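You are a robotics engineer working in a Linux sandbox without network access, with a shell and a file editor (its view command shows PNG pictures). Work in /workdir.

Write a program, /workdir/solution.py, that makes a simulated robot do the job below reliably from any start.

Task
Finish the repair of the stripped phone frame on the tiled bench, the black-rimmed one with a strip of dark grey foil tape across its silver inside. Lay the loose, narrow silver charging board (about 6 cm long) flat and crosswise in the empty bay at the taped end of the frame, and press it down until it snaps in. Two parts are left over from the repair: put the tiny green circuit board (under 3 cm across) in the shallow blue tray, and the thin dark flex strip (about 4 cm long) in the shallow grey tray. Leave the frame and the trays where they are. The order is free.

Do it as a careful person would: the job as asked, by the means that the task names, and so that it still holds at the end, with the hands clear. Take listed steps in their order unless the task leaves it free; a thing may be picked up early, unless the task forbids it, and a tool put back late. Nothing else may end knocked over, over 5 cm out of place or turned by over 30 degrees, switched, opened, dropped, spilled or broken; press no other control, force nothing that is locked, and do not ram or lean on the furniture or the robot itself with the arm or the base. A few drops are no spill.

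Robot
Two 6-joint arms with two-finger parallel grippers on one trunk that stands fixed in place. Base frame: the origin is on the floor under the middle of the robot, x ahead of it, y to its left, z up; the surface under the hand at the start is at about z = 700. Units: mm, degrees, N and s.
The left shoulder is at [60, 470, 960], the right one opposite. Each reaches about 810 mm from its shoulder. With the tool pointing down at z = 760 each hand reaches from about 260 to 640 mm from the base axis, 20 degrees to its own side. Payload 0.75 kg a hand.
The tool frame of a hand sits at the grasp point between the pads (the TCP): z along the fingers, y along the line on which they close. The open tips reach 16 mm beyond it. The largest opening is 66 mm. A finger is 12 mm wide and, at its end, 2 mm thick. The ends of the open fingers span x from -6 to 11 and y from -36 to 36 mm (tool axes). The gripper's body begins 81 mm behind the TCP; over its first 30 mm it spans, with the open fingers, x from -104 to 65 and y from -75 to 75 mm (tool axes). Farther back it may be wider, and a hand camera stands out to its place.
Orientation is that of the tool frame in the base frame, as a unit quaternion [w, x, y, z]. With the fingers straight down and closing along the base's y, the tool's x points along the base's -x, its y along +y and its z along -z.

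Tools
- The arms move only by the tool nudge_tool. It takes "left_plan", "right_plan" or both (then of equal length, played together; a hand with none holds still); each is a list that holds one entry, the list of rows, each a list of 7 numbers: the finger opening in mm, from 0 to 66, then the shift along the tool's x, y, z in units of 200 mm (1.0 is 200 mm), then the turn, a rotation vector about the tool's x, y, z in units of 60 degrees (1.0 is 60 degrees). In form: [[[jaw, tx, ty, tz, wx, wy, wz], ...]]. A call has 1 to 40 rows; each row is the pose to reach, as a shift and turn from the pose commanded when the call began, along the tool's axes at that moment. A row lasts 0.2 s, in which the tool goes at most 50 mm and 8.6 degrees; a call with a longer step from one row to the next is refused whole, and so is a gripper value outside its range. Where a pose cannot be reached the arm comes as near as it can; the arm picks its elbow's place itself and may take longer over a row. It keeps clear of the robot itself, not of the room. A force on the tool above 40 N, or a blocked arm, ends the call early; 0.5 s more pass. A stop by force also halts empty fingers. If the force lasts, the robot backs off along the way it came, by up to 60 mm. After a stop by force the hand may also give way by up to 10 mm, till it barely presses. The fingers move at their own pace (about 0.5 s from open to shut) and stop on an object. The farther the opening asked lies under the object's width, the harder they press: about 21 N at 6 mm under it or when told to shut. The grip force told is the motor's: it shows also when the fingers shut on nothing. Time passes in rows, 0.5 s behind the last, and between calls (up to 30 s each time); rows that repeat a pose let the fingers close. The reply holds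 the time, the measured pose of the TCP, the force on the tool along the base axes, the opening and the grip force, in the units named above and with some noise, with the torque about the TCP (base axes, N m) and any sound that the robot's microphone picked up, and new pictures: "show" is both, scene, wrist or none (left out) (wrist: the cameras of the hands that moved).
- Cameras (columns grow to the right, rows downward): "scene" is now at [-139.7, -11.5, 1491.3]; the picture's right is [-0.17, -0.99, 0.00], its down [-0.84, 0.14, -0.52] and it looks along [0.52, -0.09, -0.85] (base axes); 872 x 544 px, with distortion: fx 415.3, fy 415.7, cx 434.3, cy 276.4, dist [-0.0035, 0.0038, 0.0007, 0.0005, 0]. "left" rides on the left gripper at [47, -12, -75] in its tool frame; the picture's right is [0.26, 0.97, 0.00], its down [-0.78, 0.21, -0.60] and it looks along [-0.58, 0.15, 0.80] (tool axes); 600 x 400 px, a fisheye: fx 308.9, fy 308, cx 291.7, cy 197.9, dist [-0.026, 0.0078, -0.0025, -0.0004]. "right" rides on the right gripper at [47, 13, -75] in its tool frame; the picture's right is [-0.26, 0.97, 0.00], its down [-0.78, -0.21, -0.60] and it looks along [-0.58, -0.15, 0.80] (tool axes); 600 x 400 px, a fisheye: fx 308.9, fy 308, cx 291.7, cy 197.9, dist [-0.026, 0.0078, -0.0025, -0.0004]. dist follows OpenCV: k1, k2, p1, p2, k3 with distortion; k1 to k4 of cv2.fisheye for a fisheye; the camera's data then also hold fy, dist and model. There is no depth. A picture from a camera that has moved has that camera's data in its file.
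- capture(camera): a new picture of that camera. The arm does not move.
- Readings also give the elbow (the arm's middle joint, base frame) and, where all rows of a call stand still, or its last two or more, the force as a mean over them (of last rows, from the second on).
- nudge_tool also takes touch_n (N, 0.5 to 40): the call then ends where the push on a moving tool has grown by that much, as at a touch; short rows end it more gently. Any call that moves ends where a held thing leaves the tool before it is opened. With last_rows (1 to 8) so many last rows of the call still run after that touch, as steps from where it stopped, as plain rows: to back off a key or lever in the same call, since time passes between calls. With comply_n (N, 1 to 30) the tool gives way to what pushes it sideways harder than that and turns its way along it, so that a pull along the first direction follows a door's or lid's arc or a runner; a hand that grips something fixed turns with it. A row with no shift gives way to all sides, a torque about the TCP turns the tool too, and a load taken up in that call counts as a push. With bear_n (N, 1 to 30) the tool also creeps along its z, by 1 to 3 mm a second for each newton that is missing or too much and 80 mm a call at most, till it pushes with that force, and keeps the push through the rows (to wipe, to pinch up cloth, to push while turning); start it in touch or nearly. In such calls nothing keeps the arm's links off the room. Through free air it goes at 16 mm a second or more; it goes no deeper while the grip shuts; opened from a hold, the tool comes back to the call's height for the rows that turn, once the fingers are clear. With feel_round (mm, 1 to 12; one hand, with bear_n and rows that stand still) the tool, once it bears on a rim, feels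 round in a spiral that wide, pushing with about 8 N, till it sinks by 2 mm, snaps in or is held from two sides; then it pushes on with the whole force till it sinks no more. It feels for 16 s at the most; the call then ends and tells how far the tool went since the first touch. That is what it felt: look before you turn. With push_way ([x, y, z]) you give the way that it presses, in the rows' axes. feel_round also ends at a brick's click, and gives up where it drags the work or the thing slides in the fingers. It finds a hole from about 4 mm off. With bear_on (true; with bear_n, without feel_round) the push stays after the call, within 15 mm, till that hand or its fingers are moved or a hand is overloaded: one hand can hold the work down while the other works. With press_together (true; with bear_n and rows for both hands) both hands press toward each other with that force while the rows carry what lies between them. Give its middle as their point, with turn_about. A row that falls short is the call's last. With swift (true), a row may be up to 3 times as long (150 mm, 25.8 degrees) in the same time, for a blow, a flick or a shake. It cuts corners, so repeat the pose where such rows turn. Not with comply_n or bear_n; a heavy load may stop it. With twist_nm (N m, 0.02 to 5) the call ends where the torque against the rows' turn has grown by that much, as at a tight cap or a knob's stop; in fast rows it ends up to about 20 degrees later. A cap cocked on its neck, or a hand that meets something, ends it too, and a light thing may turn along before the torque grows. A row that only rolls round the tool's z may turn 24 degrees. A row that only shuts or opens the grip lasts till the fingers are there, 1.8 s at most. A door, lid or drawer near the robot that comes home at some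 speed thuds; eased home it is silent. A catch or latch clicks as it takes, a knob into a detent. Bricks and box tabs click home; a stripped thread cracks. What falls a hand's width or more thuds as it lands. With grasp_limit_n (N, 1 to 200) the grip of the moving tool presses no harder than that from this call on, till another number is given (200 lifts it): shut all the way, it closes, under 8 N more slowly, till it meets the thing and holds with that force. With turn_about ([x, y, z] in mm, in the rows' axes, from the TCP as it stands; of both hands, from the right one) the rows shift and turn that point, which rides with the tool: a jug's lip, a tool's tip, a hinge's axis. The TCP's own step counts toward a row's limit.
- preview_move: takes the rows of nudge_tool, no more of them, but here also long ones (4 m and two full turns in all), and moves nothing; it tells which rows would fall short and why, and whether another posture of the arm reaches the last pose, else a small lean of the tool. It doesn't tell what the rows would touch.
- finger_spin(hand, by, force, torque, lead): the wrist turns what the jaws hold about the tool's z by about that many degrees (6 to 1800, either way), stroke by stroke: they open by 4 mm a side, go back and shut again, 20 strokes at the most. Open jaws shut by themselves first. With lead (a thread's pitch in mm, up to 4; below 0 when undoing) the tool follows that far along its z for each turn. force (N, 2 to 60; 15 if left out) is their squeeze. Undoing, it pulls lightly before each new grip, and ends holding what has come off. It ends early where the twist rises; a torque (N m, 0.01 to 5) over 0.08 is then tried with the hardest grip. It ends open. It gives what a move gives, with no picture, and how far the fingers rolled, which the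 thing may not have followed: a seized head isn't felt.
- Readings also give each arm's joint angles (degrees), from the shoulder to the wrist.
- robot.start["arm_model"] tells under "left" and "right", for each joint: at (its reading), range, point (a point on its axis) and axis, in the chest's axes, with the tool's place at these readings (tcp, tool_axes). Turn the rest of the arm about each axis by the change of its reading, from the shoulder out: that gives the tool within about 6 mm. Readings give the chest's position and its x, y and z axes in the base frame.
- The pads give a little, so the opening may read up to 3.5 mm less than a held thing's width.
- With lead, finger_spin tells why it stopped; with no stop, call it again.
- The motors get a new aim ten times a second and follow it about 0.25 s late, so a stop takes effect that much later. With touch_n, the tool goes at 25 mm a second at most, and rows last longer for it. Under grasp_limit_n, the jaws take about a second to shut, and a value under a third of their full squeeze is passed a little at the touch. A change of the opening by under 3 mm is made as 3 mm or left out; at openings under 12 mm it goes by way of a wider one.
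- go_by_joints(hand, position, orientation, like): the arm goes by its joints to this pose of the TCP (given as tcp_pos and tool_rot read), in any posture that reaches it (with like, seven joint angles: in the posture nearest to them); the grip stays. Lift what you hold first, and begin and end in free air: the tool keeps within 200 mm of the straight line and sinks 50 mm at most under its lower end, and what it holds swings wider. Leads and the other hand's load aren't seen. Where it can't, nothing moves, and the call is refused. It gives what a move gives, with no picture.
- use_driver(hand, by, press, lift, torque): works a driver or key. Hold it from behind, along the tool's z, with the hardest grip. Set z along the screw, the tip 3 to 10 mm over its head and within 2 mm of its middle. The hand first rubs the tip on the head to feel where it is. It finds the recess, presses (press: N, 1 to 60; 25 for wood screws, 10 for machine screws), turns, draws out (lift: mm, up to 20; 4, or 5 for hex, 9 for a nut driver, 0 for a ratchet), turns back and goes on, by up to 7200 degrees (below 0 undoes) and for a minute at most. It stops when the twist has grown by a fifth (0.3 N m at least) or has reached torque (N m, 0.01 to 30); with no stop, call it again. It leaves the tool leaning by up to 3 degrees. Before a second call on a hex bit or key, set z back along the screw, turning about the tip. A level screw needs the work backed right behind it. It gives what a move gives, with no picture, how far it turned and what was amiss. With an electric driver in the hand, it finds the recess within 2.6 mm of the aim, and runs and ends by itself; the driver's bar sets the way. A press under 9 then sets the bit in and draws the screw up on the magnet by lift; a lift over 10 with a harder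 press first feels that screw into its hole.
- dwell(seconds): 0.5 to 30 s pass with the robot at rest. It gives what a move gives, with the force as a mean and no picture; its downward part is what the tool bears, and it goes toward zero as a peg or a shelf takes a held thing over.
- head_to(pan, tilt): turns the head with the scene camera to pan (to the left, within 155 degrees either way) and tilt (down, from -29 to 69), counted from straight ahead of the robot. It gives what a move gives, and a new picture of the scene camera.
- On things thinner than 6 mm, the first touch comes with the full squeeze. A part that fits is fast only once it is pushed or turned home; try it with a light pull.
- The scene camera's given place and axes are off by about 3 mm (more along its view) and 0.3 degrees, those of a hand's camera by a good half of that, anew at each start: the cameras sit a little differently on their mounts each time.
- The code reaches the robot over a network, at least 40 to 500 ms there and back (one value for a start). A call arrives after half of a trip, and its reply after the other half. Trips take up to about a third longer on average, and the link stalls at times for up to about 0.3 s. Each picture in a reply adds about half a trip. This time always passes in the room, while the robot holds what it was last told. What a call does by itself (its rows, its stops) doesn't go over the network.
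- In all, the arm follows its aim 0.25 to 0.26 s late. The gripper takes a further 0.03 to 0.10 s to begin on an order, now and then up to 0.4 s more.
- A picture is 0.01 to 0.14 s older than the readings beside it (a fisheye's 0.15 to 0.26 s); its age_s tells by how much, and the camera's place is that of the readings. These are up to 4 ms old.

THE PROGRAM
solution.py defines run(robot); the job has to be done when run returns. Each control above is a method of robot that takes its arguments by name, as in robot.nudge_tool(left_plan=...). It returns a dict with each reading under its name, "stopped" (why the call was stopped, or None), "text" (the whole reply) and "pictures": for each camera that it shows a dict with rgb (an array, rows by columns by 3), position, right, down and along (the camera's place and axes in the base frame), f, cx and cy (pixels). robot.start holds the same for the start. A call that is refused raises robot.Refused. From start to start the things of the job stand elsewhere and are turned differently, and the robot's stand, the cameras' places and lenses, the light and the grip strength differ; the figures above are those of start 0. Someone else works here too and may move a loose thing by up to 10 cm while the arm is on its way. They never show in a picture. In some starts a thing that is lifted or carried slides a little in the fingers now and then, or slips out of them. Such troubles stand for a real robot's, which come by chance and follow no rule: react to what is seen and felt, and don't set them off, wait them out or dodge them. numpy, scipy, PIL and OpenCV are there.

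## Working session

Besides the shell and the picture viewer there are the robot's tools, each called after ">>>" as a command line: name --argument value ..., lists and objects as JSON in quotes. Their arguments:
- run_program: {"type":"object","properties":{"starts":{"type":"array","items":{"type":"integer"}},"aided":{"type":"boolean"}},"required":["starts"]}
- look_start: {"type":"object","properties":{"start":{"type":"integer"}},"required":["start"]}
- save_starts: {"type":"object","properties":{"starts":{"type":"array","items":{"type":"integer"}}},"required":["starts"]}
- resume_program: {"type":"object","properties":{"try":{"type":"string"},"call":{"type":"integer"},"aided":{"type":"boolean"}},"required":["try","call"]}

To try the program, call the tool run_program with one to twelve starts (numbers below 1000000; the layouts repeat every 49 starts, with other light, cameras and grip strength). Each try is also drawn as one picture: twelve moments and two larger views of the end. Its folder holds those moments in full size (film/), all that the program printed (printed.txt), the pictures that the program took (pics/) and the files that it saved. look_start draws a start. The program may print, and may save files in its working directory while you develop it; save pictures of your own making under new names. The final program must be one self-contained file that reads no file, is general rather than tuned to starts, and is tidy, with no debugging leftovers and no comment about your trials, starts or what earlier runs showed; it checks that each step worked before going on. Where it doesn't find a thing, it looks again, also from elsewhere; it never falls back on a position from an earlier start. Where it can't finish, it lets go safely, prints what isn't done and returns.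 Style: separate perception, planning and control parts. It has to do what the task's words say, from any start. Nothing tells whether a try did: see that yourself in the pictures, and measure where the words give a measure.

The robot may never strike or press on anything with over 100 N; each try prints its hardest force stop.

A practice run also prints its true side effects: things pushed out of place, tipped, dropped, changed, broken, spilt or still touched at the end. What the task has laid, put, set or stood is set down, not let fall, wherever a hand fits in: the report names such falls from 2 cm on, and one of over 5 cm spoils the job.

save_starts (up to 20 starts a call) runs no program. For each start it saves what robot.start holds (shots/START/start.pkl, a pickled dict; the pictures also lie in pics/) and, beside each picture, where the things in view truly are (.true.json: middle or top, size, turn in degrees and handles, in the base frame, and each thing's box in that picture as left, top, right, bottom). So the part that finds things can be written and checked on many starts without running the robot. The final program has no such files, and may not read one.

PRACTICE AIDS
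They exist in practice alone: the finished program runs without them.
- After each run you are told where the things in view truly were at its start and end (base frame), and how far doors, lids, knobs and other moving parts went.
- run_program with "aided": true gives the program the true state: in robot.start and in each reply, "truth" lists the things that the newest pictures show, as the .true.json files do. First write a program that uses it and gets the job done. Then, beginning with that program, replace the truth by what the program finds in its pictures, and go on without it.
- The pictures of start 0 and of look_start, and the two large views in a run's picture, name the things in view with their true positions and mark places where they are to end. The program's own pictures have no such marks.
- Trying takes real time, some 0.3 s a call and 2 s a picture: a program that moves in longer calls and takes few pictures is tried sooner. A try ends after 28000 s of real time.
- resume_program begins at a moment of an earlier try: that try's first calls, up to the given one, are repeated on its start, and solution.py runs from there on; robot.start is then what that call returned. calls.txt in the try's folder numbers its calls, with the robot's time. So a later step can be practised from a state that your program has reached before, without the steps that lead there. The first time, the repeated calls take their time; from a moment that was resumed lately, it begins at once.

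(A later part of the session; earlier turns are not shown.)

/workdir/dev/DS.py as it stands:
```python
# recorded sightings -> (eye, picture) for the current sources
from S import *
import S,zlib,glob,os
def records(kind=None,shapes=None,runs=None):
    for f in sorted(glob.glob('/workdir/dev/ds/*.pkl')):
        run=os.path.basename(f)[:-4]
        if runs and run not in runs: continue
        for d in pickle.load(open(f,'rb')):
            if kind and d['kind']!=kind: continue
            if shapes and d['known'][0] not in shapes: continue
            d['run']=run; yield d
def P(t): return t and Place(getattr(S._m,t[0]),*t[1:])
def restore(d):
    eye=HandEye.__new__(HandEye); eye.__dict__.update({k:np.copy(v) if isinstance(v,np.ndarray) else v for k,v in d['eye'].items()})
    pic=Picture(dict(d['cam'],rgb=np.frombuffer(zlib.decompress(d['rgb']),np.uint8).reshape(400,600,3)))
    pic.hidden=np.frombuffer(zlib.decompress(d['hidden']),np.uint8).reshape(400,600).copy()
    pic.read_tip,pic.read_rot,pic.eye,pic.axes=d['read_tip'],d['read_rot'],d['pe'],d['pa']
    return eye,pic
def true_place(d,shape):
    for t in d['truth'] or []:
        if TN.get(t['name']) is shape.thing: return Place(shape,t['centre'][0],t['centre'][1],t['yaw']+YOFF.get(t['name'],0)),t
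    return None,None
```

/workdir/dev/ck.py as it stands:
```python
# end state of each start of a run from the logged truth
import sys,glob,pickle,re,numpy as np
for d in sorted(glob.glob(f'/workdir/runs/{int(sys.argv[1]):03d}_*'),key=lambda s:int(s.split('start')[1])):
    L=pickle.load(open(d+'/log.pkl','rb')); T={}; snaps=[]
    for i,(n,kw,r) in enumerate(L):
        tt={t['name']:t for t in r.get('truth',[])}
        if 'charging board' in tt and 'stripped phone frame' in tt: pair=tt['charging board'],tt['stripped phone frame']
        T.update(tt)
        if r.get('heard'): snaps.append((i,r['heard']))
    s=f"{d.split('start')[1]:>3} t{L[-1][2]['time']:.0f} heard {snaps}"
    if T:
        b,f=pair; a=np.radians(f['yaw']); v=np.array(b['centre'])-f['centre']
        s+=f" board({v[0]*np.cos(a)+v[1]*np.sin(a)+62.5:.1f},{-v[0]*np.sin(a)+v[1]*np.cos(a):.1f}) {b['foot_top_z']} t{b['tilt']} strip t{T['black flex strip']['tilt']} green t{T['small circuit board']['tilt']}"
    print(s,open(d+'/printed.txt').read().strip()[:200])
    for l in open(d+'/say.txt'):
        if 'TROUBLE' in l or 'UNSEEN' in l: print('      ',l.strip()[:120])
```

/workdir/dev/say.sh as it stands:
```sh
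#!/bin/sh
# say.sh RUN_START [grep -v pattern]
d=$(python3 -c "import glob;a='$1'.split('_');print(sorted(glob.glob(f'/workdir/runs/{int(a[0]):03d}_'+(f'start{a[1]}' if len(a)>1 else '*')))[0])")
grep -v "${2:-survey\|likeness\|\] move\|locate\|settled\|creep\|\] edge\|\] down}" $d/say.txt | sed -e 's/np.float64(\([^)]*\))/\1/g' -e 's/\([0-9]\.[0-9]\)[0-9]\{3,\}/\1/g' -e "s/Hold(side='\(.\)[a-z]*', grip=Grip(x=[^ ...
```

```bash
cd /workdir; python3 dev/ck.py 048 | cut -c1-260; dev/say.sh 48_25 'merit|move|settled|lower|survey|likeness|creep' | awk -F'[][]' '$2>=20 && $2<=230' | cut -c1-220
```

```text
 24 t545 heard [(91, 'snap')] board(-0.1,-0.6) [702.0, 706.0] t0 strip t0 green t0 
 25 t1778 heard [(287, 'snap')] board(-0.5,-0.1) [702.0, 706.0] t0 strip t0 green t0 
       [27] TROUBLE Trouble('the left arm was stopped: stopped in row 14 (left hand): the held thing left the tool; the command
       [51] TROUBLE Trouble('the left arm was stopped: stopped in row 10 (left hand): the held thing left the tool; the command
       [109] TROUBLE Trouble('the charging board is nowhere to be seen')
       [134] TROUBLE Lost('the charging board is not where it was')
       [159] TROUBLE Lost('the charging board is not where it was')
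       [187] TROUBLE Lost('the charging board is not where it was')
       [221] TROUBLE Trouble('the left arm was stopped: stopped in row 5 (left hand): the held thing left the tool; the command
       [444] UNSEEN T(298.0,195.0,701.0,y-33,t0)
       [444] TROUBLE Lost('the green board is not where it was')
 28 t567 heard [(66, 'snap')] board(-0.3,-1.3) [702.0, 706.0] t0 strip t0 green t0 
 30 t563 heard [(58, 'snap')] board(0.3,-0.7) [702.0, 706.0] t0 strip t0 green t0 
       [11] TROUBLE Lost('the charging board is not where it was')
 31 t513 heard [(52, 'snap')] board(0.1,-0.4) [702.0, 706.0] t0 strip t0 green t0 
 32 t947 heard [(215, 'snap')] board(-0.5,0.1) [702.0, 706.0] t0 strip t0 green t0 
       [42] TROUBLE Lost('the phone frame is not where it was')
       [89] TROUBLE Lost('the phone frame is not where it was')
       [130] TROUBLE Lost('the phone frame is not where it was')
 33 t344 heard [(47, 'snap')] board(0.1,-0.6) [702.0, 705.0] t0 strip t0 green t0 
 34 t506 heard [(59, 'snap')] board(-0.1,-0.6) [702.0, 706.0] t0 strip t0 green t0 
[20] pinch 701.09
[22] grip 7.7 17.6 T(371.0,180.0,702.0,y0,t0)
[23] move left [371.26 176.83 713.18] miss [ 0.47 0.2 -1.2 ]
[23] grip 7.7 18.4 T(372.0,180.0,712.0,y0,t0)
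[24] roll 0.24 0.75 0.74
[25] move left [371.62 177.16 735. ] miss [-0.67 1.15 0.46]
[26] STOPPED stopped in row 14 (left hand): the held thing left the tool; the commanded pose is now the measured one
[27] TROUBLE Trouble('the left arm was stopped: stopped in row 14 (left hand): the held thing left the tool; the commanded pose is now the measured one')
[31] move left [469.94 128.05 760.81] miss [ 1.4 -1.04 2.01]
[32] move left [439.97 152.99 790. ] miss [-0.07 0.62 0.45]
[33] likeness charging board [(0.46, 452, 125, 10), (0.44, 482, 87, 0), (0.43, 482, 87, 182), (0.4, 502, 87, 0)]
[33] locate 0 charging board(472.5,128.2,2.4) like 0.38 seen 1.0 matched 0.22 [-1.63 0.62 0.92] [2.3 1.75 1.38]
[33] likeness charging board [(0.6, 424, 249, 271), (0.56, 424, 236, 271), (0.52, 425, 223, 274), (0.5, 425, 210, 274)]
[33] locate 0 charging board(425.2,249.1,272.7) like 0.6 seen 0.61 matched 0.44 [-1.6 1.1 -0.08] [5. 2.18 1.98]
[33] likeness phone frame [(0.72, 489, 49, 274), (0.36, 455, 55, 250), (0.35, 487, 51, 94), (0.24, 451, 57, 3)]
[33] locate 0 phone frame(487.0,53.2,270.7) like 0.72 seen 0.75 matched 0.83 [-0.96 3.43 -1.22] [1.03 0.42 0.44]
[33] saw phone frame(487.0,53.2,270.7) err(4.0,-2.8,2)
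[33] edge likeness [(0.5, 454, 130, 10), (0.42, 453, 131, 10), (0.41, 454, 131, 12), (0.4, 478, 109, 0)]
[33] merit 0.5 0.52 0.43 1.0
[33] merit 0.42 0.5 0.32 1.0
[33] merit 0.41 0.61 0.44 1.0
[33] merit 0.4 0.35 0.18 1.0
[33] merit 0.39 0.42 0.11 1.0
[33] merit 0.39 0.43 0.2 1.0
[33] merit 0.38 0.51 0.41 1.0
[33] merit 0.38 0.37 0.2 1.0
[33] merit 0.38 0.46 0.3 1.0
[33] merit 0.37 0.46 0.23 1.0
[33] merit 0.37 0.79 0.58 1.0
[33] merit 0.36 0.45 0.25 1.0
[33] edge likeness [(0.53, 454, 130, 12), (0.52, 454, 130, 10), (0.48, 454, 130, 14), (0.44, 491, 93, 4)]
[33] merit 0.53 0.83 0.57 1.0
[33] merit 0.52 0.82 0.59 1.0
[33] merit 0.48 0.79 0.58 1.0
[33] merit 0.44 0.45 0.13 1.0
[33] merit 0.44 0.53 0.2 1.0
[33] merit 0.43 0.82 0.56 1.0
[33] merit 0.42 0.42 0.16 1.0
[33] merit 0.42 0.49 0.27 1.0
[33] merit 0.42 0.47 0.11 1.0
[33] merit 0.42 0.44 0.17 1.0
[33] merit 0.42 0.45 0.14 1.0
[33] merit 0.42 0.44 0.09 1.0
[33] track 1.94 (array([-1.15, -1.12, 2.51, 1.2 , -0.73, 0.43]), 1.0, 0.8)
[34] move left [437.59 143.29 745. ] miss [-0.64 0.76 1.69]
[35] likeness charging board [(0.44, 453, 128, 10), (0.4, 489, 90, 0), (0.38, 478, 12, 0), (0.37, 570, 235, 86)]
[35] locate 0 charging board(452.0,129.9,10.5) like 0.38 seen 1.0 matched 0.54 [-6.31 4.08 -1.87] [0.61 0.55 0.55]
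[35] likeness charging board [(0.57, 426, 249, 271), (0.49, 427, 233, 271), (0.48, 427, 220, 271), (0.48, 426, 250, 89)]
[35] locate 0 charging board(451.3,130.3,10.8) like 0.38 seen 1.0 matched 0.61 [-5.59 3.99 -0.81] [0.78 0.83 0.73]
[35] likeness phone frame [(0.72, 487, 53, 271), (0.36, 487, 53, 91), (0.0, 461, 27, 0), (0.0, 461, 27, 0)]
[35] locate 0 phone frame(486.2,52.8,270.7) like 0.72 seen 0.79 matched 0.85 [-1.4 3.64 -1.38] [0.71 0.3 0.31]
[35] saw phone frame(486.2,52.8,270.7) err(3.2,-3.2,2)
[35] edge likeness [(0.49, 450, 129, 8), (0.47, 452, 130, 10), (0.47, 453, 130, 14), (0.44, 453, 130, 12)]
[35] merit 0.49 0.46 0.41 1.0
[35] merit 0.47 0.54 0.45 1.0
[35] merit 0.47 0.5 0.43 1.0
[35] merit 0.44 0.69 0.64 1.0
[35] merit 0.43 0.39 0.32 1.0
[35] merit 0.42 0.51 0.44 1.0
[35] merit 0.41 0.5 0.33 1.0
[35] merit 0.41 0.5 0.22 1.0
[35] merit 0.4 0.39 0.14 1.0
[35] merit 0.39 0.42 0.14 1.0
[35] merit 0.39 0.38 0.23 1.0
[35] merit 0.39 0.34 0.22 1.0
[35] track 1.77 (array([-0.32, -1. , -0.82, -6.87, -2.77, -1.83]), 1.0, 0.6)
[35] found charging board(452.9,128.7,11.9) ['err(0.9,-5.3,3)', 'err(82.9,-51.3,12)']
[35] inspect [-32.27 13.82 1.25] 11.16
[35] PLAN 2.8 False l g90.0 w8.2, flip=0.0, lean=-5) charging board(485.3,115.3,360.7)
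[36] move left [452.04 132.64 744.47] miss [-0.69 1.45 -0.04]
[37] likeness phone frame [(0.46, 490, 55, 274), (0.21, 500, 27, 105), (0.17, 488, 63, 16), (0.14, 510, 67, 118)]
[37] locate 0 phone frame(487.9,52.6,271.7) like 0.46 seen 0.29 matched 0.82 [-1.65 3.52 -1.14] [2.02 1.56 1.82]
[37] edge likeness [(0.47, 453, 130, 12), (0.44, 453, 131, 12), (0.4, 453, 131, 12), (0.38, 454, 131, 8)]
[37] merit 0.47 0.72 0.62 1.0
[37] merit 0.44 0.72 0.67 1.0
[37] merit 0.4 0.46 0.39 1.0
[37] merit 0.38 0.32 0.26 1.0
[37] merit 0.38 0.43 0.36 1.0
[37] merit 0.37 0.29 0.3 1.0
[37] merit 0.36 0.3 0.41 1.0
[37] merit 0.35 0.36 0.12 0.92
[37] merit 0.34 0.29 0.09 0.88
[37] merit 0.34 0.34 0.08 0.88
[37] merit 0.34 0.41 0.09 0.83
[37] merit 0.34 0.39 0.07 0.88
[37] track 1.83 (array([ -0.01, -1.86, 0.36, -15.12, 0.05, -0.03]), 1.0, 0.7)
[37] saw charging board(453.7,129.1,12.0) err(1.7,-4.9,3)
[38] move left [452.88 132.96 721.52] miss [ 0.56 -0.5 1.92]
[39] likeness phone frame [(0.47, 490, 55, 277), (0.22, 502, 27, 105), (0.17, 490, 67, 99), (0.08, 460, 27, 54)]
[39] locate 0 phone frame(487.4,52.1,271.7) like 0.47 seen 0.3 matched 0.85 [-1.09 3.32 -1.81] [1.01 1.37 1.88]
[39] saw phone frame(487.4,52.1,271.7) err(4.4,-3.9,3)
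[39] edge likeness [(0.46, 453, 130, 12), (0.44, 453, 130, 12), (0.34, 453, 131, 10), (0.34, 453, 131, 8)]
[39] merit 0.46 0.69 0.56 1.0
[39] merit 0.44 0.66 0.55 1.0
[39] merit 0.34 0.29 0.24 1.0
[39] merit 0.34 0.4 0.29 1.0
[39] merit 0.33 0.42 0.34 1.0
[39] merit 0.32 0.31 0.18 1.0
[39] merit 0.32 0.4 0.26 1.0
[39] merit 0.32 0.35 0.2 1.0
[39] merit 0.26 0.32 0.2 1.0
[39] merit 0.26 0.36 0.26 1.0
[39] merit 0.24 0.33 0.18 1.0
[39] merit 0.23 0.25 0.19 1.0
[39] edge likeness [(0.42, 453, 129, -170), (0.4, 454, 130, -164), (0.39, 453, 127, 8), (0.38, 452, 128, 8)]
[39] merit 0.42 0.37 0.24 1.0
[39] merit 0.4 0.37 0.27 1.0
[39] merit 0.39 0.31 0.2 1.0
[39] merit 0.38 0.33 0.4 1.0
[39] merit 0.38 0.36 0.21 1.0
[39] merit 0.37 0.27 0.21 1.0
[39] merit 0.37 0.28 0.24 1.0
[39] merit 0.37 0.39 0.21 1.0
[39] merit 0.36 0.3 0.26 1.0
[39] merit 0.36 0.31 0.22 1.0
[39] merit 0.36 0.28 0.13 1.0
[39] merit 0.35 0.31 0.24 1.0
[39] track 1.71 (array([ 0.1 , -1.56, 0.7 , -0.67, -0.62, -0.67]), 1.0, 0.6)
[39] saw charging board(453.0,128.5,11.7) err(1.0,-5.5,3)
[40] move left [452.21 132.46 712.08] miss [0.05 0.25 1.02]
[41] likeness phone frame [(0.44, 489, 54, 274), (0.2, 501, 28, 105), (0.16, 463, 56, 16), (0.14, 497, 66, 16)]
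[41] locate 0 phone frame(487.6,52.0,272.1) like 0.44 seen 0.27 matched 0.88 [-1.16 2.57 -1.52] [1. 1.12 1.82]
[41] edge likeness [(0.47, 453, 130, 12), (0.47, 453, 130, 12), (0.38, 453, 131, 6), (0.37, 453, 131, 12)]
[41] merit 0.47 0.63 0.53 0.83
[41] merit 0.47 0.59 0.43 0.8
[41] merit 0.38 0.37 0.26 0.72
[41] merit 0.37 0.48 0.33 0.71
[41] merit 0.36 0.49 0.3 0.69
[41] merit 0.35 0.39 0.3 0.69
[41] merit 0.35 0.4 0.35 0.72
[41] merit 0.28 0.39 0.37 0.75
[41] merit 0.27 0.4 0.28 0.77
[41] merit 0.26 0.22 0.21 0.88
[41] merit 0.24 0.48 0.46 0.76
[41] merit 0.23 0.22 0.24 0.94
[41] edge likeness [(0.33, 449, 129, -172), (0.33, 453, 129, -170), (0.32, 451, 123, -4), (0.31, 448, 125, 8)]
[41] merit 0.33 0.34 0.22 0.76
[41] merit 0.33 0.35 0.22 0.8
[41] merit 0.32 0.25 0.18 0.91
[41] merit 0.31 0.23 0.19 0.91
[41] merit 0.31 0.31 0.17 0.89
[41] merit 0.31 0.29 0.28 0.71
[41] merit 0.31 0.32 0.24 0.96
[41] merit 0.3 0.35 0.27 0.86
[41] merit 0.3 0.27 0.16 0.91
[41] merit 0.3 0.27 0.18 0.85
[41] merit 0.3 0.33 0.14 0.8
[41] merit 0.3 0.35 0.19 0.87
[41] track 1.63 (array([ -0.04, -1.89, 0.87, -13.51, -1.21, -1.08]), 0.8, 0.6)
[41] saw charging board(452.8,128.5,11.4) err(0.8,-5.5,2)
[42] down [ 0.72 -0.18 0.28] [-0.08 -0.1 -0.24] [ 3.59 -2.6 1.64]
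[43] pinch 705.91
[45] pinch 705.4
[47] grip 7.5 18.4 T(453.0,135.0,705.0,y9,t26)
[48] move left [452.46 134.18 717.57] miss [-0.6 1.12 -0.71]
[48] grip 7.5 18.6 T(453.0,136.0,717.0,y9,t26)
[49] roll -25.19 0.84 0.7
[50] STOPPED stopped in row 10 (left hand): the held thing left the tool; the commanded pose is now the measured one
[51] TROUBLE Trouble('the left arm was stopped: stopped in row 10 (left hand): the held thing left the tool; the commanded pose is now the measured one')
[55] move left [484.65 122.61 753.51] miss [-0.65 0.88 -0.59]
[56] move left [453.23 147.04 790. ] miss [-1.52 0.32 0.4 ]
[57] likeness charging board [(0.48, 519, -7, 271), (0.44, 485, 90, 0), (0.41, 504, 90, 0), (0.41, 485, 90, 182)]
[57] locate 0 charging board(482.0,120.4,3.7) like 0.38 seen 1.0 matched 0.39 [-5.33 2.96 -2. ] [2.5 1.74 1.41]
[57] likeness charging board [(0.58, 428, 215, 271), (0.52, 428, 202, 271), (0.5, 428, 228, 271), (0.49, 427, 223, 93)]
[57] locate 0 charging board(428.3,210.2,271.9) like 0.58 seen 0.62 matched 0.49 [-1.14 3.95 -1.49] [5.37 2.2 2.55]
[57] likeness phone frame [(0.77, 489, 52, 271), (0.42, 489, 52, 91), (0.0, 461, 26, 0), (0.0, 461, 26, 0)]
[57] locate 0 phone frame(487.9,53.8,270.7) like 0.77 seen 0.75 matched 0.87 [ 0.65 4.52 -1.5 ] [0.87 0.43 0.44]
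[57] saw phone frame(487.9,53.8,270.7) err(4.9,-1.2,2)
[57] edge likeness [(0.47, 493, 115, 0), (0.47, 489, 116, 178), (0.46, 484, 115, -178), (0.46, 489, 116, 178)]
[57] merit 0.47 0.53 0.35 1.0
[57] merit 0.47 0.32 0.25 1.0
[57] merit 0.46 0.42 0.28 1.0
[57] merit 0.46 0.35 0.27 1.0
[57] merit 0.45 0.51 0.28 1.0
[57] merit 0.44 0.72 0.53 1.0
[57] merit 0.44 0.46 0.37 1.0
[57] merit 0.43 0.35 0.26 1.0
[57] merit 0.43 0.46 0.11 1.0
[57] merit 0.42 0.54 0.36 1.0
[57] merit 0.42 0.4 0.26 1.0
[57] merit 0.42 0.39 0.21 1.0
[57] edge likeness [(0.45, 489, 93, 2), (0.44, 489, 93, 2), (0.42, 496, 93, -2), (0.42, 489, 93, -178)]
[57] merit 0.45 0.52 0.13 1.0
[57] merit 0.44 0.49 0.13 1.0
[57] merit 0.42 0.41 0.13 1.0
[57] merit 0.42 0.39 0.06 1.0
[57] merit 0.42 0.43 0.08 1.0
[57] merit 0.41 0.49 0.13 1.0
[57] merit 0.41 0.42 0.09 1.0
[57] merit 0.4 0.39 0.16 1.0
[57] merit 0.4 0.52 0.16 1.0
[57] merit 0.4 0.48 0.13 1.0
[57] merit 0.4 0.53 0.43 1.0
[57] merit 0.4 0.39 0.02 1.0
[57] track 1.7 (array([ -1.13, -0.33, 1.22, -11.63, -0.08, -0.03]), 1.0, 0.7)
[58] move left [472.51 127.96 745. ] miss [0.01 0.03 2.5 ]
[59] likeness charging board [(0.45, 516, 19, 271), (0.41, 482, 89, 182), (0.41, 528, -10, 86), (0.41, 482, 89, 0)]
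[59] locate 0 charging board(486.0,115.0,-0.4) like 0.38 seen 1.0 matched 0.64 [ 1.63 4.05 -0.53] [0.6 0.61 0.51]
[59] likeness charging board [(0.51, 601, 246, 89), (0.51, 601, 238, 271), (0.48, 601, 233, 89), (0.43, 464, 165, 3)]
[59] locate 0 charging board(488.4,116.1,-0.8) like 0.38 seen 1.0 matched 0.45 [ 1.06 4.53 -1.06] [1.05 0.95 0.75]
[59] likeness phone frame [(0.73, 488, 52, 271), (0.39, 486, 52, 91), (0.0, 462, 28, 0), (0.0, 462, 28, 0)]
[59] locate 0 phone frame(486.4,51.3,270.3) like 0.73 seen 0.71 matched 0.83 [ 0.56 4.52 -2.32] [0.5 0.34 0.39]
[59] saw phone frame(486.4,51.3,270.3) err(3.4,-3.7,1)
[59] edge likeness [(0.48, 488, 114, 178), (0.48, 495, 113, 180), (0.47, 483, 113, -178), (0.44, 488, 114, 178)]
[59] merit 0.48 0.39 0.27 1.0
[59] merit 0.48 0.42 0.34 1.0
[59] merit 0.47 0.46 0.32 1.0
[59] merit 0.44 0.34 0.25 1.0
[59] merit 0.44 0.46 0.34 1.0
[59] merit 0.44 0.52 0.34 1.0
[59] merit 0.44 0.55 0.44 1.0
[59] merit 0.44 0.38 0.27 1.0
[59] merit 0.44 0.5 0.33 1.0
[59] merit 0.44 0.31 0.2 1.0
[59] merit 0.43 0.56 0.4 1.0
[59] merit 0.43 0.54 0.36 1.0
[59] edge likeness [(0.41, 488, 91, 0), (0.41, 493, 119, -12), (0.41, 498, 91, -2), (0.41, 495, 91, 0)]
[59] merit 0.41 0.5 0.13 0.98
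[59] merit 0.41 0.32 0.29 1.0
[59] merit 0.41 0.44 0.17 1.0
[59] merit 0.41 0.54 0.13 1.0
[59] merit 0.4 0.37 0.25 1.0
[59] merit 0.4 0.31 0.31 1.0
[59] merit 0.4 0.45 0.16 1.0
[59] merit 0.4 0.42 0.37 1.0
[59] merit 0.39 0.35 0.13 0.97
[59] merit 0.39 0.43 0.23 1.0
[59] merit 0.39 0.41 0.31 1.0
[59] merit 0.39 0.47 0.12 0.97
[59] track 1.45 None
[60] move left [455.1 137.38 790. ] miss [ 1.07 -1.41 0.85]
[61] likeness charging board [(0.43, 485, 91, 0), (0.41, 505, 91, 0), (0.4, 485, 91, 182), (0.39, 518, -5, 271)]
[61] locate 0 charging board(489.4,111.9,0.3) like 0.38 seen 1.0 matched 0.49 [ 1.82 4.32 -2.4 ] [0.94 0.55 0.51]
[61] likeness phone frame [(0.75, 490, 53, 271), (0.41, 488, 53, 91), (0.0, 460, 25, 0), (0.0, 460, 25, 0)]
[61] locate 0 phone frame(488.3,54.0,270.7) like 0.75 seen 0.77 matched 0.81 [ 0.03 4.62 -2.01] [0.76 0.42 0.44]
[61] saw phone frame(488.3,54.0,270.7) err(5.3,-1.0,2)
[61] edge likeness [(0.48, 484, 116, 180), (0.47, 489, 116, 178), (0.45, 484, 115, 180), (0.44, 489, 116, 178)]
[61] merit 0.48 0.32 0.23 1.0
[61] merit 0.47 0.4 0.25 1.0
[61] merit 0.45 0.54 0.47 1.0
[61] merit 0.44 0.41 0.28 1.0
[61] merit 0.44 0.5 0.33 1.0
[61] merit 0.44 0.58 0.43 1.0
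[61] merit 0.43 0.49 0.31 1.0
[61] merit 0.42 0.68 0.34 1.0
[61] merit 0.42 0.33 0.27 1.0
[61] merit 0.42 0.71 0.39 1.0
[61] merit 0.42 0.54 0.45 1.0
[61] merit 0.41 0.52 0.44 1.0
[61] edge likeness [(0.43, 489, 93, 2), (0.43, 490, 93, 2), (0.42, 500, 93, 0), (0.42, 489, 93, 180)]
[61] merit 0.43 0.46 0.12 1.0
[61] merit 0.43 0.51 0.13 1.0
[61] merit 0.42 0.39 0.16 1.0
[61] merit 0.42 0.4 0.09 1.0
[61] merit 0.41 0.61 0.35 1.0
[61] merit 0.41 0.41 0.09 1.0
[61] merit 0.41 0.44 0.07 1.0
[61] merit 0.4 0.34 0.15 1.0
[61] merit 0.4 0.45 0.14 1.0
[61] merit 0.4 0.4 0.05 1.0
[61] merit 0.39 0.37 0.06 1.0
[61] merit 0.39 0.43 0.06 1.0
[61] track 1.52 (array([ 1.87, -0.09, -0.77, 1.46, 4.38, -2.25]), 1.0, 0.7)
< truncated lines 285-969 >
...3, 180), (0.49, 492, 112, 0), (0.49, 484, 107, 4)]
[191] merit 0.51 0.36 0.24 1.0
[191] merit 0.5 0.44 0.4 1.0
[191] merit 0.49 0.55 0.37 1.0
[191] merit 0.49 0.48 0.26 1.0
[191] merit 0.49 0.43 0.39 1.0
[191] merit 0.48 0.54 0.36 1.0
[191] merit 0.47 0.46 0.36 1.0
[191] merit 0.47 0.36 0.28 1.0
[191] merit 0.46 0.43 0.29 1.0
[191] merit 0.46 0.36 0.33 1.0
[191] merit 0.45 0.5 0.36 1.0
[191] merit 0.45 0.51 0.3 1.0
[191] edge likeness [(0.44, 473, 116, 176), (0.42, 499, 90, -4), (0.41, 488, 91, 0), (0.41, 495, 91, -2)]
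[191] merit 0.44 0.37 0.17 1.0
[191] merit 0.42 0.41 0.17 1.0
[191] merit 0.41 0.51 0.11 0.96
[191] merit 0.41 0.45 0.23 1.0
[191] merit 0.41 0.36 0.17 1.0
[191] merit 0.4 0.42 0.07 0.96
[191] merit 0.4 0.45 0.18 0.96
[191] merit 0.4 0.36 0.32 1.0
[191] merit 0.4 0.5 0.16 1.0
[191] merit 0.4 0.34 0.16 1.0
[191] merit 0.39 0.5 0.17 1.0
[191] merit 0.39 0.44 0.16 0.9
[191] track 1.45 None
[192] move left [455.15 137.59 790. ] miss [-1.67 1.91 -0.72]
[193] likeness charging board [(0.42, 493, 93, 0), (0.41, 506, 93, 0), (0.4, 488, 16, 357), (0.4, 493, 93, 182)]
[193] locate 0 charging board(489.6,113.6,1.3) like 0.38 seen 1.0 matched 0.46 [-0.43 4.55 -1.97] [0.95 0.55 0.49]
[193] likeness phone frame [(0.74, 491, 54, 271), (0.42, 491, 56, 91), (0.0, 461, 26, 0), (0.0, 461, 26, 0)]
[193] locate 0 phone frame(489.5,54.6,271.3) like 0.74 seen 0.77 matched 0.82 [ 0.45 4.69 -1.71] [0.77 0.41 0.41]
[193] saw phone frame(489.5,54.6,271.3) err(6.5,-1.4,2)
[193] edge likeness [(0.49, 495, 116, 178), (0.48, 492, 116, 2), (0.48, 485, 116, 180), (0.48, 486, 111, 4)]
[193] merit 0.49 0.57 0.35 1.0
[193] merit 0.48 0.58 0.31 1.0
[193] merit 0.48 0.34 0.31 1.0
[193] merit 0.48 0.62 0.32 1.0
[193] merit 0.45 0.36 0.3 1.0
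[193] merit 0.44 0.57 0.45 1.0
[193] merit 0.44 0.64 0.33 1.0
[193] merit 0.44 0.61 0.33 1.0
[193] merit 0.44 0.53 0.33 1.0
[193] merit 0.44 0.38 0.33 1.0
[193] merit 0.44 0.54 0.39 1.0
[193] merit 0.44 0.61 0.31 1.0
[193] edge likeness [(0.45, 490, 94, 2), (0.44, 490, 94, 2), (0.44, 492, 119, -4), (0.42, 490, 94, -178)]
[193] merit 0.45 0.47 0.1 1.0
[193] merit 0.44 0.5 0.09 1.0
[193] merit 0.44 0.69 0.38 1.0
[193] merit 0.42 0.45 0.08 1.0
[193] merit 0.42 0.44 0.09 1.0
[193] merit 0.42 0.39 0.02 1.0
[193] merit 0.42 0.55 0.17 1.0
[193] merit 0.41 0.63 0.34 1.0
[193] merit 0.41 0.68 0.39 1.0
[193] merit 0.41 0.5 0.14 1.0
[193] merit 0.41 0.44 0.09 1.0
[193] merit 0.4 0.39 0.02 1.0
[193] track 1.51 (array([-1.46, 0.76, 1.68, -3.09, 0.12, 1.9 ]), 1.0, 0.6)
[194] move left [475.02 131.75 745. ] miss [ 2.18 0.68 -0.81]
[195] likeness charging board [(0.49, 517, 21, 271), (0.44, 530, 2, 86), (0.43, 483, 90, 0), (0.43, 483, 90, 182)]
[195] locate 0 charging board(492.8,114.5,-1.8) like 0.38 seen 1.0 matched 0.46 [ 1.75 4.55 -1.62] [0.65 0.59 0.49]
[195] likeness charging board [(0.51, 601, 242, 271), (0.5, 600, 250, 89), (0.48, 600, 237, 89), (0.42, 463, 164, 3)]
[195] locate 0 charging board(491.7,113.9,-1.5) like 0.38 seen 1.0 matched 0.47 [ 3.43 3.67 -0.82] [0.87 0.92 0.66]
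[195] likeness phone frame [(0.69, 488, 53, 271), (0.36, 488, 53, 91), (0.0, 464, 29, 0), (0.0, 464, 29, 0)]
[195] locate 0 phone frame(489.3,51.4,270.9) like 0.69 seen 0.64 matched 0.84 [ 1.04 4.63 -2.28] [0.6 0.41 0.56]
[195] saw phone frame(489.3,51.4,270.9) err(6.3,-4.6,2)
[195] edge likeness [(0.53, 493, 112, 0), (0.51, 483, 112, -178), (0.5, 491, 113, 180), (0.49, 491, 112, 180)]
[195] merit 0.53 0.54 0.39 1.0
[195] merit 0.51 0.48 0.3 1.0
[195] merit 0.5 0.53 0.39 1.0
[195] merit 0.49 0.59 0.42 1.0
[195] merit 0.49 0.43 0.34 1.0
[195] merit 0.49 0.57 0.32 1.0
[195] merit 0.48 0.31 0.27 1.0
[195] merit 0.48 0.47 0.2 1.0
[195] merit 0.47 0.57 0.42 1.0
[195] merit 0.47 0.36 0.22 1.0
[195] merit 0.46 0.51 0.29 1.0
[195] merit 0.46 0.58 0.29 1.0
[195] edge likeness [(0.41, 499, 91, -2), (0.41, 477, 116, -178), (0.41, 481, 116, 180), (0.41, 489, 117, 6)]
[195] merit 0.41 0.42 0.16 1.0
[195] merit 0.41 0.44 0.18 1.0
[195] merit 0.41 0.41 0.22 1.0
[195] merit 0.41 0.34 0.31 1.0
[195] merit 0.4 0.43 0.19 1.0
[195] merit 0.4 0.39 0.24 1.0
[195] merit 0.4 0.49 0.24 1.0
[195] merit 0.4 0.41 0.34 1.0
[195] merit 0.4 0.23 0.24 1.0
[195] merit 0.39 0.42 0.24 1.0
[195] merit 0.39 0.42 0.36 1.0
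[195] merit 0.39 0.37 0.19 1.0
[195] track 1.51 (array([ 0.9 , -0.36, 1.84, 9.52, -2.57, 0.6 ]), 1.0, 0.5)
[195] found charging board(489.8,112.8,-179.6) ['err(4.8,-6.2,-177)', 'err(4.8,-7.2,-178)']
[195] inspect [ 1.58 -1.11 3.34] 179.51
[195] PLAN 8.0 False l g90.0 w8.2, flip=0.0, lean=0) charging board(488.2,113.9,360.9)
[196] move left [489.85 108.83 746.14] miss [ 0.89 -0.53 2.76]
[197] likeness phone frame [(0.67, 487, 51, 271), (0.4, 487, 51, 91), (0.0, 463, 25, 0), (0.0, 463, 25, 0)]
[197] locate 0 phone frame(485.6,50.1,272.0) like 0.67 seen 0.97 matched 0.91 [-1.54 2.56 -0.19] [0.21 0.11 0.31]
[197] saw phone frame(485.6,50.1,272.0) err(2.6,-5.9,3)
[197] edge likeness [(0.55, 485, 112, 180), (0.54, 485, 111, 2), (0.53, 485, 112, 180), (0.53, 485, 111, 2)]
[197] merit 0.55 0.46 0.38 1.0
[197] merit 0.54 0.61 0.43 1.0
[197] merit 0.53 0.49 0.34 1.0
[197] merit 0.53 0.65 0.4 1.0
[197] merit 0.53 0.6 0.41 1.0
[197] merit 0.53 0.61 0.42 1.0
[197] merit 0.49 0.32 0.2 1.0
[197] merit 0.48 0.43 0.27 1.0
[197] merit 0.48 0.45 0.27 1.0
[197] merit 0.48 0.32 0.29 1.0
[197] merit 0.47 0.43 0.23 1.0
[197] merit 0.47 0.65 0.42 1.0
[197] edge likeness [(0.42, 484, 116, 8), (0.41, 484, 116, 4), (0.41, 485, 90, 2), (0.4, 485, 90, 2)]
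[197] merit 0.42 0.42 0.35 1.0
[197] merit 0.41 0.43 0.31 1.0
[197] merit 0.41 0.47 0.14 1.0
[197] merit 0.4 0.44 0.11 1.0
[197] merit 0.4 0.44 0.24 1.0
[197] merit 0.4 0.45 0.39 1.0
[197] merit 0.4 0.42 0.37 1.0
[197] merit 0.4 0.4 0.39 1.0
[197] merit 0.39 0.47 0.12 1.0
[197] merit 0.39 0.36 0.19 1.0
[197] merit 0.39 0.35 0.37 1.0
[197] merit 0.38 0.37 0.08 1.0
[197] track 1.58 (array([ 0.11, 0.39, 1.69, -5.36, 2.74, -0.93]), 1.0, 0.6)
[197] saw charging board(484.9,111.7,0.9) err(-0.1,-7.3,4)
[197] PLAN 3.3 False l g90.0 w8.2, flip=0.0, lean=-10) charging board(488.2,113.9,360.9)
[199] move left [484.85 115.72 746.84] miss [-0.66 0.75 -0.28]
[200] likeness phone frame [(0.74, 490, 52, 274), (0.39, 488, 52, 91), (0.0, 460, 24, 0), (0.0, 460, 24, 0)]
[200] locate 0 phone frame(487.7,50.7,272.4) like 0.74 seen 0.67 matched 0.97 [-3.25 2.49 0.64] [0.39 0.49 1.18]
[200] saw phone frame(487.7,50.7,272.4) err(4.7,-5.3,3)
[200] edge likeness [(0.73, 486, 115, 0), (0.72, 486, 115, 0), (0.71, 486, 115, 0), (0.69, 486, 115, 2)]
[200] merit 0.73 0.62 0.63 1.0
[200] merit 0.72 0.67 0.5 1.0
[200] merit 0.71 0.62 0.66 1.0
[200] merit 0.69 0.61 0.52 1.0
[200] merit 0.65 0.55 0.45 1.0
[200] merit 0.65 0.61 0.52 1.0
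[200] merit 0.52 0.43 0.33 1.0
[200] merit 0.44 0.43 0.35 1.0
[200] merit 0.44 0.51 0.34 1.0
[200] merit 0.44 0.4 0.28 1.0
[200] merit 0.43 0.35 0.31 1.0
[200] merit 0.43 0.29 0.33 1.0
[200] track 2.0 (array([ 0.27, 0.97, 1.58, -6.66, -0.64, 1.04]), 1.0, 0.6)
[200] saw charging board(486.2,114.8,0.7) err(1.2,-4.2,4)
[201] move left [486.14 118.84 723. ] miss [ 0.67 -0.51 0.47]
[202] likeness phone frame [(0.73, 488, 51, 271), (0.36, 488, 53, 94), (0.0, 462, 25, 0), (0.0, 462, 25, 0)]
[202] locate 0 phone frame(487.7,50.6,272.4) like 0.73 seen 0.65 matched 0.97 [-3.15 2.44 0.77] [0.3 0.33 0.79]
[202] saw phone frame(487.7,50.6,272.4) err(4.7,-5.4,3)
[202] edge likeness [(0.74, 486, 115, 2), (0.74, 486, 115, 0), (0.73, 486, 115, 0), (0.72, 486, 115, 0)]
[202] merit 0.74 0.58 0.52 1.0
[202] merit 0.74 0.66 0.6 1.0
[202] merit 0.73 0.63 0.59 1.0
[202] merit 0.72 0.64 0.51 1.0
[202] merit 0.63 0.57 0.44 1.0
[202] merit 0.62 0.52 0.52 1.0
[202] merit 0.48 0.43 0.29 1.0
[202] merit 0.48 0.39 0.32 1.0
[202] merit 0.48 0.44 0.32 1.0
[202] merit 0.46 0.38 0.33 1.0
[202] merit 0.45 0.39 0.32 1.0
[202] merit 0.44 0.38 0.35 1.0
[202] track 2.01 (array([ 0.07, 0.35, 1.51, 0.37, -0.57, 0.34]), 1.0, 0.6)
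[202] saw charging board(486.3,114.8,0.2) err(1.3,-4.2,3)
[203] move left [486.25 118.81 712.7 ] miss [-0.18 0.37 0.76]
[204] likeness phone frame [(0.76, 488, 51, 271), (0.33, 488, 53, 94), (0.0, 462, 25, 0), (0.0, 462, 25, 0)]
[204] locate 0 phone frame(487.6,50.7,272.3) like 0.76 seen 0.61 matched 0.93 [-2.99 2.44 0.75] [0.24 0.31 0.62]
[204] saw phone frame(487.6,50.7,272.3) err(4.6,-5.3,3)
[204] edge likeness [(0.54, 486, 115, 0), (0.52, 486, 115, 2), (0.52, 486, 115, 0), (0.51, 486, 115, 0)]
[204] merit 0.54 0.76 0.76 0.8
[204] merit 0.52 0.58 0.55 0.76
[204] merit 0.52 0.57 0.55 0.76
[204] merit 0.51 0.75 0.82 0.79
[204] merit 0.49 0.57 0.57 0.76
[204] merit 0.48 0.65 0.4 0.76
[204] merit 0.38 0.48 0.34 0.8
[204] merit 0.37 0.49 0.47 0.7
[204] merit 0.35 0.36 0.39 0.69
[204] merit 0.34 0.43 0.43 0.69
[204] merit 0.34 0.48 0.46 0.71
[204] merit 0.33 0.46 0.36 0.66
[204] track 2.08 (array([-0.07, 0. , 1.61, 1.22, -0.79, 0.13]), 0.7, 0.75)
[204] saw charging board(486.2,114.9,-0.1) err(1.2,-4.1,3)
[208] settled 4 [-0.01 -0.27 0.01 -0.02 0.17 -0.24]
[209] likeness phone frame [(0.76, 488, 51, 271), (0.32, 488, 53, 94), (0.0, 462, 25, 0), (0.0, 462, 25, 0)]
[209] locate 0 phone frame(487.8,50.2,272.4) like 0.76 seen 0.61 matched 0.94 [-3.27 2.44 0.75] [0.22 0.27 0.51]
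[209] saw phone frame(487.8,50.2,272.4) err(4.8,-5.8,3)
[209] edge likeness [(0.53, 486, 114, 0), (0.51, 486, 114, 2), (0.5, 486, 114, 0), (0.49, 486, 114, 0)]
[209] merit 0.53 0.76 0.79 0.79
[209] merit 0.51 0.62 0.71 0.77
[209] merit 0.5 0.6 0.59 0.76
[209] merit 0.49 0.78 0.84 0.79
[209] merit 0.48 0.55 0.54 0.76
[209] merit 0.46 0.62 0.55 0.75
[209] merit 0.41 0.48 0.3 0.81
[209] merit 0.35 0.53 0.39 0.69
[209] merit 0.34 0.47 0.39 0.69
[209] merit 0.34 0.31 0.34 0.69
[209] merit 0.34 0.43 0.35 0.7
[209] merit 0.31 0.42 0.37 0.7
[209] track 2.11 (array([ 0.1 , 0.32, 1.45, 0.84, -1.21, 0.2 ]), 0.7, 0.78)
[209] saw charging board(486.3,114.4,-0.1) err(1.3,-4.6,3)
[210] down [ 1.18 -0.63 -0.69] [-0.15 -0.19 0.02] [-3.47 1.26 2.51]
[211] pinch 705.56
[213] pinch 705.46
[215] grip 7.7 18.6 T(486.0,116.0,705.0,y-4,t3)
[216] move left [487.02 118.45 717.55] miss [ 0.18 -0.74 0.72]
[216] grip 7.7 18.8 T(486.0,116.0,718.0,y-4,t1)
[217] roll 1.09 0.86 0.83
[218] move left [487.95 120.9 725.83] miss [ 0.35 0.37 -1.79]
[219] grip 7.7 18.8 T(487.0,119.0,724.0,y-3,t1)
[219] roll 1.87 0.86 0.86
[219] likeness phone frame [(0.8, 488, 50, 271), (0.76, 486, 126, 91), (0.39, 594, 116, 3), (0.31, 454, 52, 258)]
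[219] locate 0 phone frame(487.4,49.7,271.5) like 0.8 seen 0.59 matched 0.9 [-3.08 2.47 0.62] [0.29 0.33 0.52]
[219] saw phone frame(487.4,49.7,271.5) err(4.4,-5.3,4)
[219] over bay [ 2.97 2.1 20.6 ] -0.81 T -1.6 1.8 z[721.0, 727.0] yaw-1.0 tilt1 []
[220] STOPPED stopped in row 5 (left hand): the held thing left the tool; the commanded pose is now the measured one
[221] TROUBLE Trouble('the left arm was stopped: stopped in row 5 (left hand): the held thing left the tool; the commanded pose is now the measured one')
[225] move left [483.19 121.64 738.49] miss [ 0.08 -0.5 0.5 ]
[226] move left [452.85 146.26 790. ] miss [-0.05 -0.17 0.01]
[227] likeness charging board [(0.41, 480, 89, 182), (0.41, 514, 13, 271), (0.41, 480, 89, 0), (0.4, 514, -4, 274)]
[227] locate 0 charging board(491.7,113.4,-0.9) like 0.38 seen 1.0 matched 0.61 [-2.16 3.16 -0.59] [2.03 1.44 0.87]
[227] likeness charging board [(0.54, 424, 204, 271), (0.51, 582, 243, 271), (0.5, 582, 252, 93), (0.49, 582, 239, 93)]
[227] locate 0 charging board(484.3,112.1,0.2) like 0.38 seen 1.0 matched 0.76 [-2.07 1.63 4.05] [1.9 1.32 0.86]
[227] likeness phone frame [(0.8, 485, 52, 271), (0.39, 485, 52, 91), (0.0, 461, 24, 0), (0.0, 461, 24, 0)]
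[227] locate 0 phone frame(488.1,52.7,270.4) like 0.8 seen 0.74 matched 0.84 [ 1.02 4.37 -1.21] [0.89 0.43 0.44]
[227] saw phone frame(488.1,52.7,270.4) err(5.1,-2.3,2)
[227] edge likeness [(0.46, 498, 114, -2), (0.46, 494, 120, 178), (0.43, 499, 114, 178), (0.43, 488, 120, 180)]
[227] merit 0.46 0.69 0.51 1.0
[227] merit 0.46 0.57 0.29 1.0
[227] merit 0.43 0.54 0.44 1.0
[227] merit 0.43 0.58 0.4 1.0
[227] merit 0.42 0.66 0.48 1.0
[227] merit 0.42 0.69 0.57 1.0
[227] merit 0.42 0.57 0.48 1.0
[227] merit 0.42 0.53 0.29 1.0
[227] merit 0.41 0.46 0.3 1.0
[227] merit 0.41 0.55 0.34 1.0
[227] merit 0.41 0.59 0.47 1.0
[227] merit 0.4 0.52 0.5 1.0
[227] edge likeness [(0.59, 494, 115, 0), (0.46, 496, 115, -2), (0.44, 498, 115, -4), (0.44, 496, 115, -2)]
[227] merit 0.59 0.88 0.66 1.0
[227] merit 0.46 0.67 0.62 1.0
[227] merit 0.44 0.66 0.58 1.0
[227] merit 0.44 0.71 0.64 1.0
[227] merit 0.44 0.43 0.17 1.0
[227] merit 0.42 0.58 0.22 1.0
[227] merit 0.42 0.49 0.09 1.0
[227] merit 0.42 0.41 0.09 1.0
[227] merit 0.41 0.46 0.06 1.0
[227] merit 0.41 0.53 0.15 1.0
[227] merit 0.41 0.45 0.09 1.0
[227] merit 0.41 0.47 0.08 1.0
[227] track 2.13 (array([-1.04, 0.7 , 3.02, 2.44, 2.81, -0.09]), 1.0, 0.8)
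[228] move left [476.94 128.54 745. ] miss [-0.81 -0.29 2.14]
[229] likeness charging board [(0.48, 517, 18, 271), (0.42, 483, 88, 0), (0.42, 529, -1, 86), (0.4, 483, 88, 182)]
[229] locate 0 charging board(491.4,112.6,-0.9) like 0.38 seen 1.0 matched 0.66 [-1.79 4.65 -1.65] [0.62 0.64 0.49]
[229] likeness charging board [(0.51, 600, 237, 271), (0.5, 600, 247, 89), (0.48, 600, 231, 89), (0.43, 474, 165, 3)]
[229] locate 0 charging board(488.1,112.6,-0.1) like 0.38 seen 1.0 matched 0.76 [-3.39 3.3 2.71] [0.67 0.84 0.58]
[229] likeness phone frame [(0.74, 488, 51, 271), (0.36, 486, 51, 91), (0.0, 462, 27, 0), (0.0, 462, 27, 0)]
[229] locate 0 phone frame(486.3,49.6,271.1) like 0.74 seen 0.68 matched 0.82 [-1.94 2.84 -0.28] [0.46 0.32 0.44]
[229] saw phone frame(486.3,49.6,271.1) err(3.3,-5.4,3)
[229] edge likeness [(0.52, 494, 111, -2), (0.48, 496, 111, 178), (0.45, 483, 105, 0), (0.45, 486, 110, -176)]
[229] merit 0.52 0.57 0.5 1.0
[229] merit 0.48 0.46 0.46 1.0
[229] merit 0.45 0.5 0.19 1.0
[229] merit 0.45 0.48 0.38 1.0
[229] merit 0.45 0.4 0.43 1.0
[229] merit 0.45 0.66 0.46 1.0
[229] merit 0.44 0.54 0.49 1.0
[229] merit 0.44 0.58 0.21 1.0
[229] merit 0.44 0.46 0.36 1.0
[229] merit 0.44 0.51 0.4 1.0
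[229] merit 0.44 0.65 0.44 1.0
[229] merit 0.43 0.61 0.5 1.0
[229] edge likeness [(0.49, 491, 112, 0), (0.41, 488, 112, -2), (0.4, 496, 90, 0), (0.4, 491, 116, -10)]
[229] merit 0.49 0.78 0.75 1.0
[229] merit 0.41 0.59 0.6 1.0
[229] merit 0.4 0.45 0.19 1.0
[229] merit 0.4 0.42 0.31 1.0
[229] merit 0.4 0.57 0.31 1.0
[229] merit 0.4 0.49 0.07 0.87
[229] merit 0.39 0.48 0.31 1.0
[229] merit 0.39 0.45 0.11 0.95
[229] merit 0.39 0.52 0.13 0.95
[229] merit 0.38 0.43 0.18 0.97
[229] merit 0.38 0.49 0.15 0.94
[229] merit 0.37 0.54 0.13 0.82
[229] track 2.01 (array([-0.74, 0.33, 0.8 , -0.35, 4.65, 0.15]), 1.0, 0.7)
[229] found charging board(490.3,112.0,0.1) ['err(0.3,-5.0,3)', 'err(5.3,-8.0,2)']
[229] inspect [ 5.25 -0.12 2.17] -0.96
[229] PLAN 9.55 False l g90.0 w8.2, flip=0.0, lean=-5) charging board(485.0,112.1,361.1)
[230] move left [490.24 116.05 745.4 ] miss [ 0.97 -0.54 0.74]
```

```bash
cd /workdir; cat dev/say.sh; cat dev/t43.py; cat dev/t17.py; echo ----; cat dev/t22.py; ls dev/ds | tr '\n' ' '
```

```text
#!/bin/sh
# say.sh RUN_START [grep -v pattern]
d=$(python3 -c "import glob;a='$1'.split('_');print(sorted(glob.glob(f'/workdir/runs/{int(a[0]):03d}_'+(f'start{a[1]}' if len(a)>1 else '*')))[0])")
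grep -v "${2:-survey\|likeness\|\] move\|locate\|settled\|creep\|\] edge\|\] down}" $d/say.txt | sed -e 's/np.float64(\([^)]*\))/\1/g' -e 's/\([0-9]\.[0-9]\)[0-9]\{3,\}/\1/g' -e "s/Hold(side='\(.\)[a-z]*', grip=Grip(x=[^,]*, y=[^,]*, z=[^,]*, yaw=\([^,]*\), width=\([^,]*\),[^)]*)/\1 g\2 w\3/" -e 's/  */ /g' | cut -c1-170
from DS import *
last=[]; S._m.trace=lambda *a: last.append(a)
ims=[]
for d in records('locate',['FRAME'],[sys.argv[1]]):
    if d['call']+1 not in map(int,sys.argv[2:]): continue
    eye,pic=restore(d); known=P(d['known'])
    found=candidates(pic,FRAME,known.origin,d['radius'],2.0,4)
    found=[(l,p) for l,p in found if l>0.35 and abs(wrap(p.yaw-known.yaw))<60]
    tried=eye.sightings(pic,known,found); b=max(tried,key=Sighting.merit)
    print(d['call'],eye.error,np.sqrt(np.diag(eye.covariance)),b.fit.values,b.fit.matched,np.sort([t.fit.matched for t in tried])[-5:])
    eye.keep(pic,b.fit); ims.append(draw(pic,b.place,s=3)[:520,400:1300])
cv2.imwrite('/tmp/v.png',np.vstack([np.hstack(ims[i:i+2]) for i in range(0,len(ims)-1,2)]))
# frame sightings: new locate against what was got
from DS import *
import time
fit0=HandEye.fit; fits=[]
def f2(self,picture,guess,reaches,slack=None):
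    p,f=fit0(self,picture,guess,reaches,slack); fits.append((p,f)); return p,f
HandEye.fit=f2
for d in records('locate',['FRAME'],sys.argv[1:]):
    eye,pic=restore(d); known=P(d['known']); got=P(d['got']); fits.clear()
    t=time.time()
    q=eye.locate(pic,known,d['radius'],lambda p:d['radius']==130 or abs(wrap(p.yaw-known.yaw))<60)
    t=time.time()-t
    mer=lambda o:o[1].matched*min(o[1].seen,.7)
    b,f=max(fits,key=mer)
    other=[o for o in fits if distance(o[0],b)>2.5]
    o=max(other,key=mer) if other else None
    print(d['run'],d['call'],'r',d['radius'],'h%.0f'%(pic.eye[2]-700),len(fits),'seen %.2f m %.2f'%(f.seen,f.matched),'next %.2f'%(o[1].matched if o else 0),'diff',got and np.r_[got.local(b.origin)[:2],wrap(b.yaw-got.yaw)].round(1),'' if q else 'LOST','%.1fs'%t)
----
# regression of locate on all recorded part sightings: prints only changes and failures
from DS import *
import collections
last=[]
S._m.trace=lambda *a: last.append(a) if a[0]=='locate' else None
n=collections.Counter(); ims=[]; labels=[]
for d in records('locate',[x for x in dir(S._m) if x.startswith(tuple(sys.argv[1].split(',')))],sys.argv[2:]):
    eye,pic=restore(d); known=P(d['known']); got=P(d['got']); last.clear()
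    T,t=true_place(d,known.shape); fr=true_place(d,FRAME)[0]
    q=eye.locate(pic,known,d['radius'],lambda p:not(fr and fr.clearance(p.origin)<2),d['ground'])
    there=bool(T) and distance(T,known)<d['radius']+10 and not(fr and fr.clearance(T.origin)<0) and abs(t['foot_top_z'][0]-known.z)<1.5 and pic.shows(pic.pixels(T.origin[None]))[0]
    def kind(p):
        if not p: return 'lost' if there else 'none'
        if not T or distance(T,p)>25: return 'FALSE'
        if (p.shape is p.shape.thing)!=(t['tilt']<45): return 'SIDE'
        return 'ok' if t['tilt']>45 or abs(wrap(p.yaw-T.yaw))<15 else 'FLIP'
    a,b=kind(got),kind(q); n[known.shape.thing.name,a,b]+=1
    if b not in('ok','none') or (a=='ok' and (not q or distance(q,got)>1.5)):
        l=last[-1]
        print(d['run'],d['call'],known.shape.name[:5],'r',d['radius'],'h%.0f'%(pic.eye[2]-700),a,'->',b,'v',l[1],'like %.2f seen %.2f m %.2f'%(l[4],l[6],l[8]),'d %.1f'%distance(l[2],T) if T else '', 'tilt',t and t['tilt'],flush=True)
for k in sorted(n): print(k,n[k])
37_10.pkl 37_11.pkl 37_13.pkl 37_5.pkl 37_7.pkl 37_8.pkl 38_15.pkl 38_16.pkl 38_17.pkl 38_18.pkl 38_2.pkl 38_49.pkl 38_9.pkl 41_0.pkl 41_1.pkl 41_12.pkl 41_14.pkl 41_17.pkl 41_19.pkl 41_2.pkl 41_3.pkl 41_4.pkl 41_6.pkl 48_32.pkl a.log b.log 
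```

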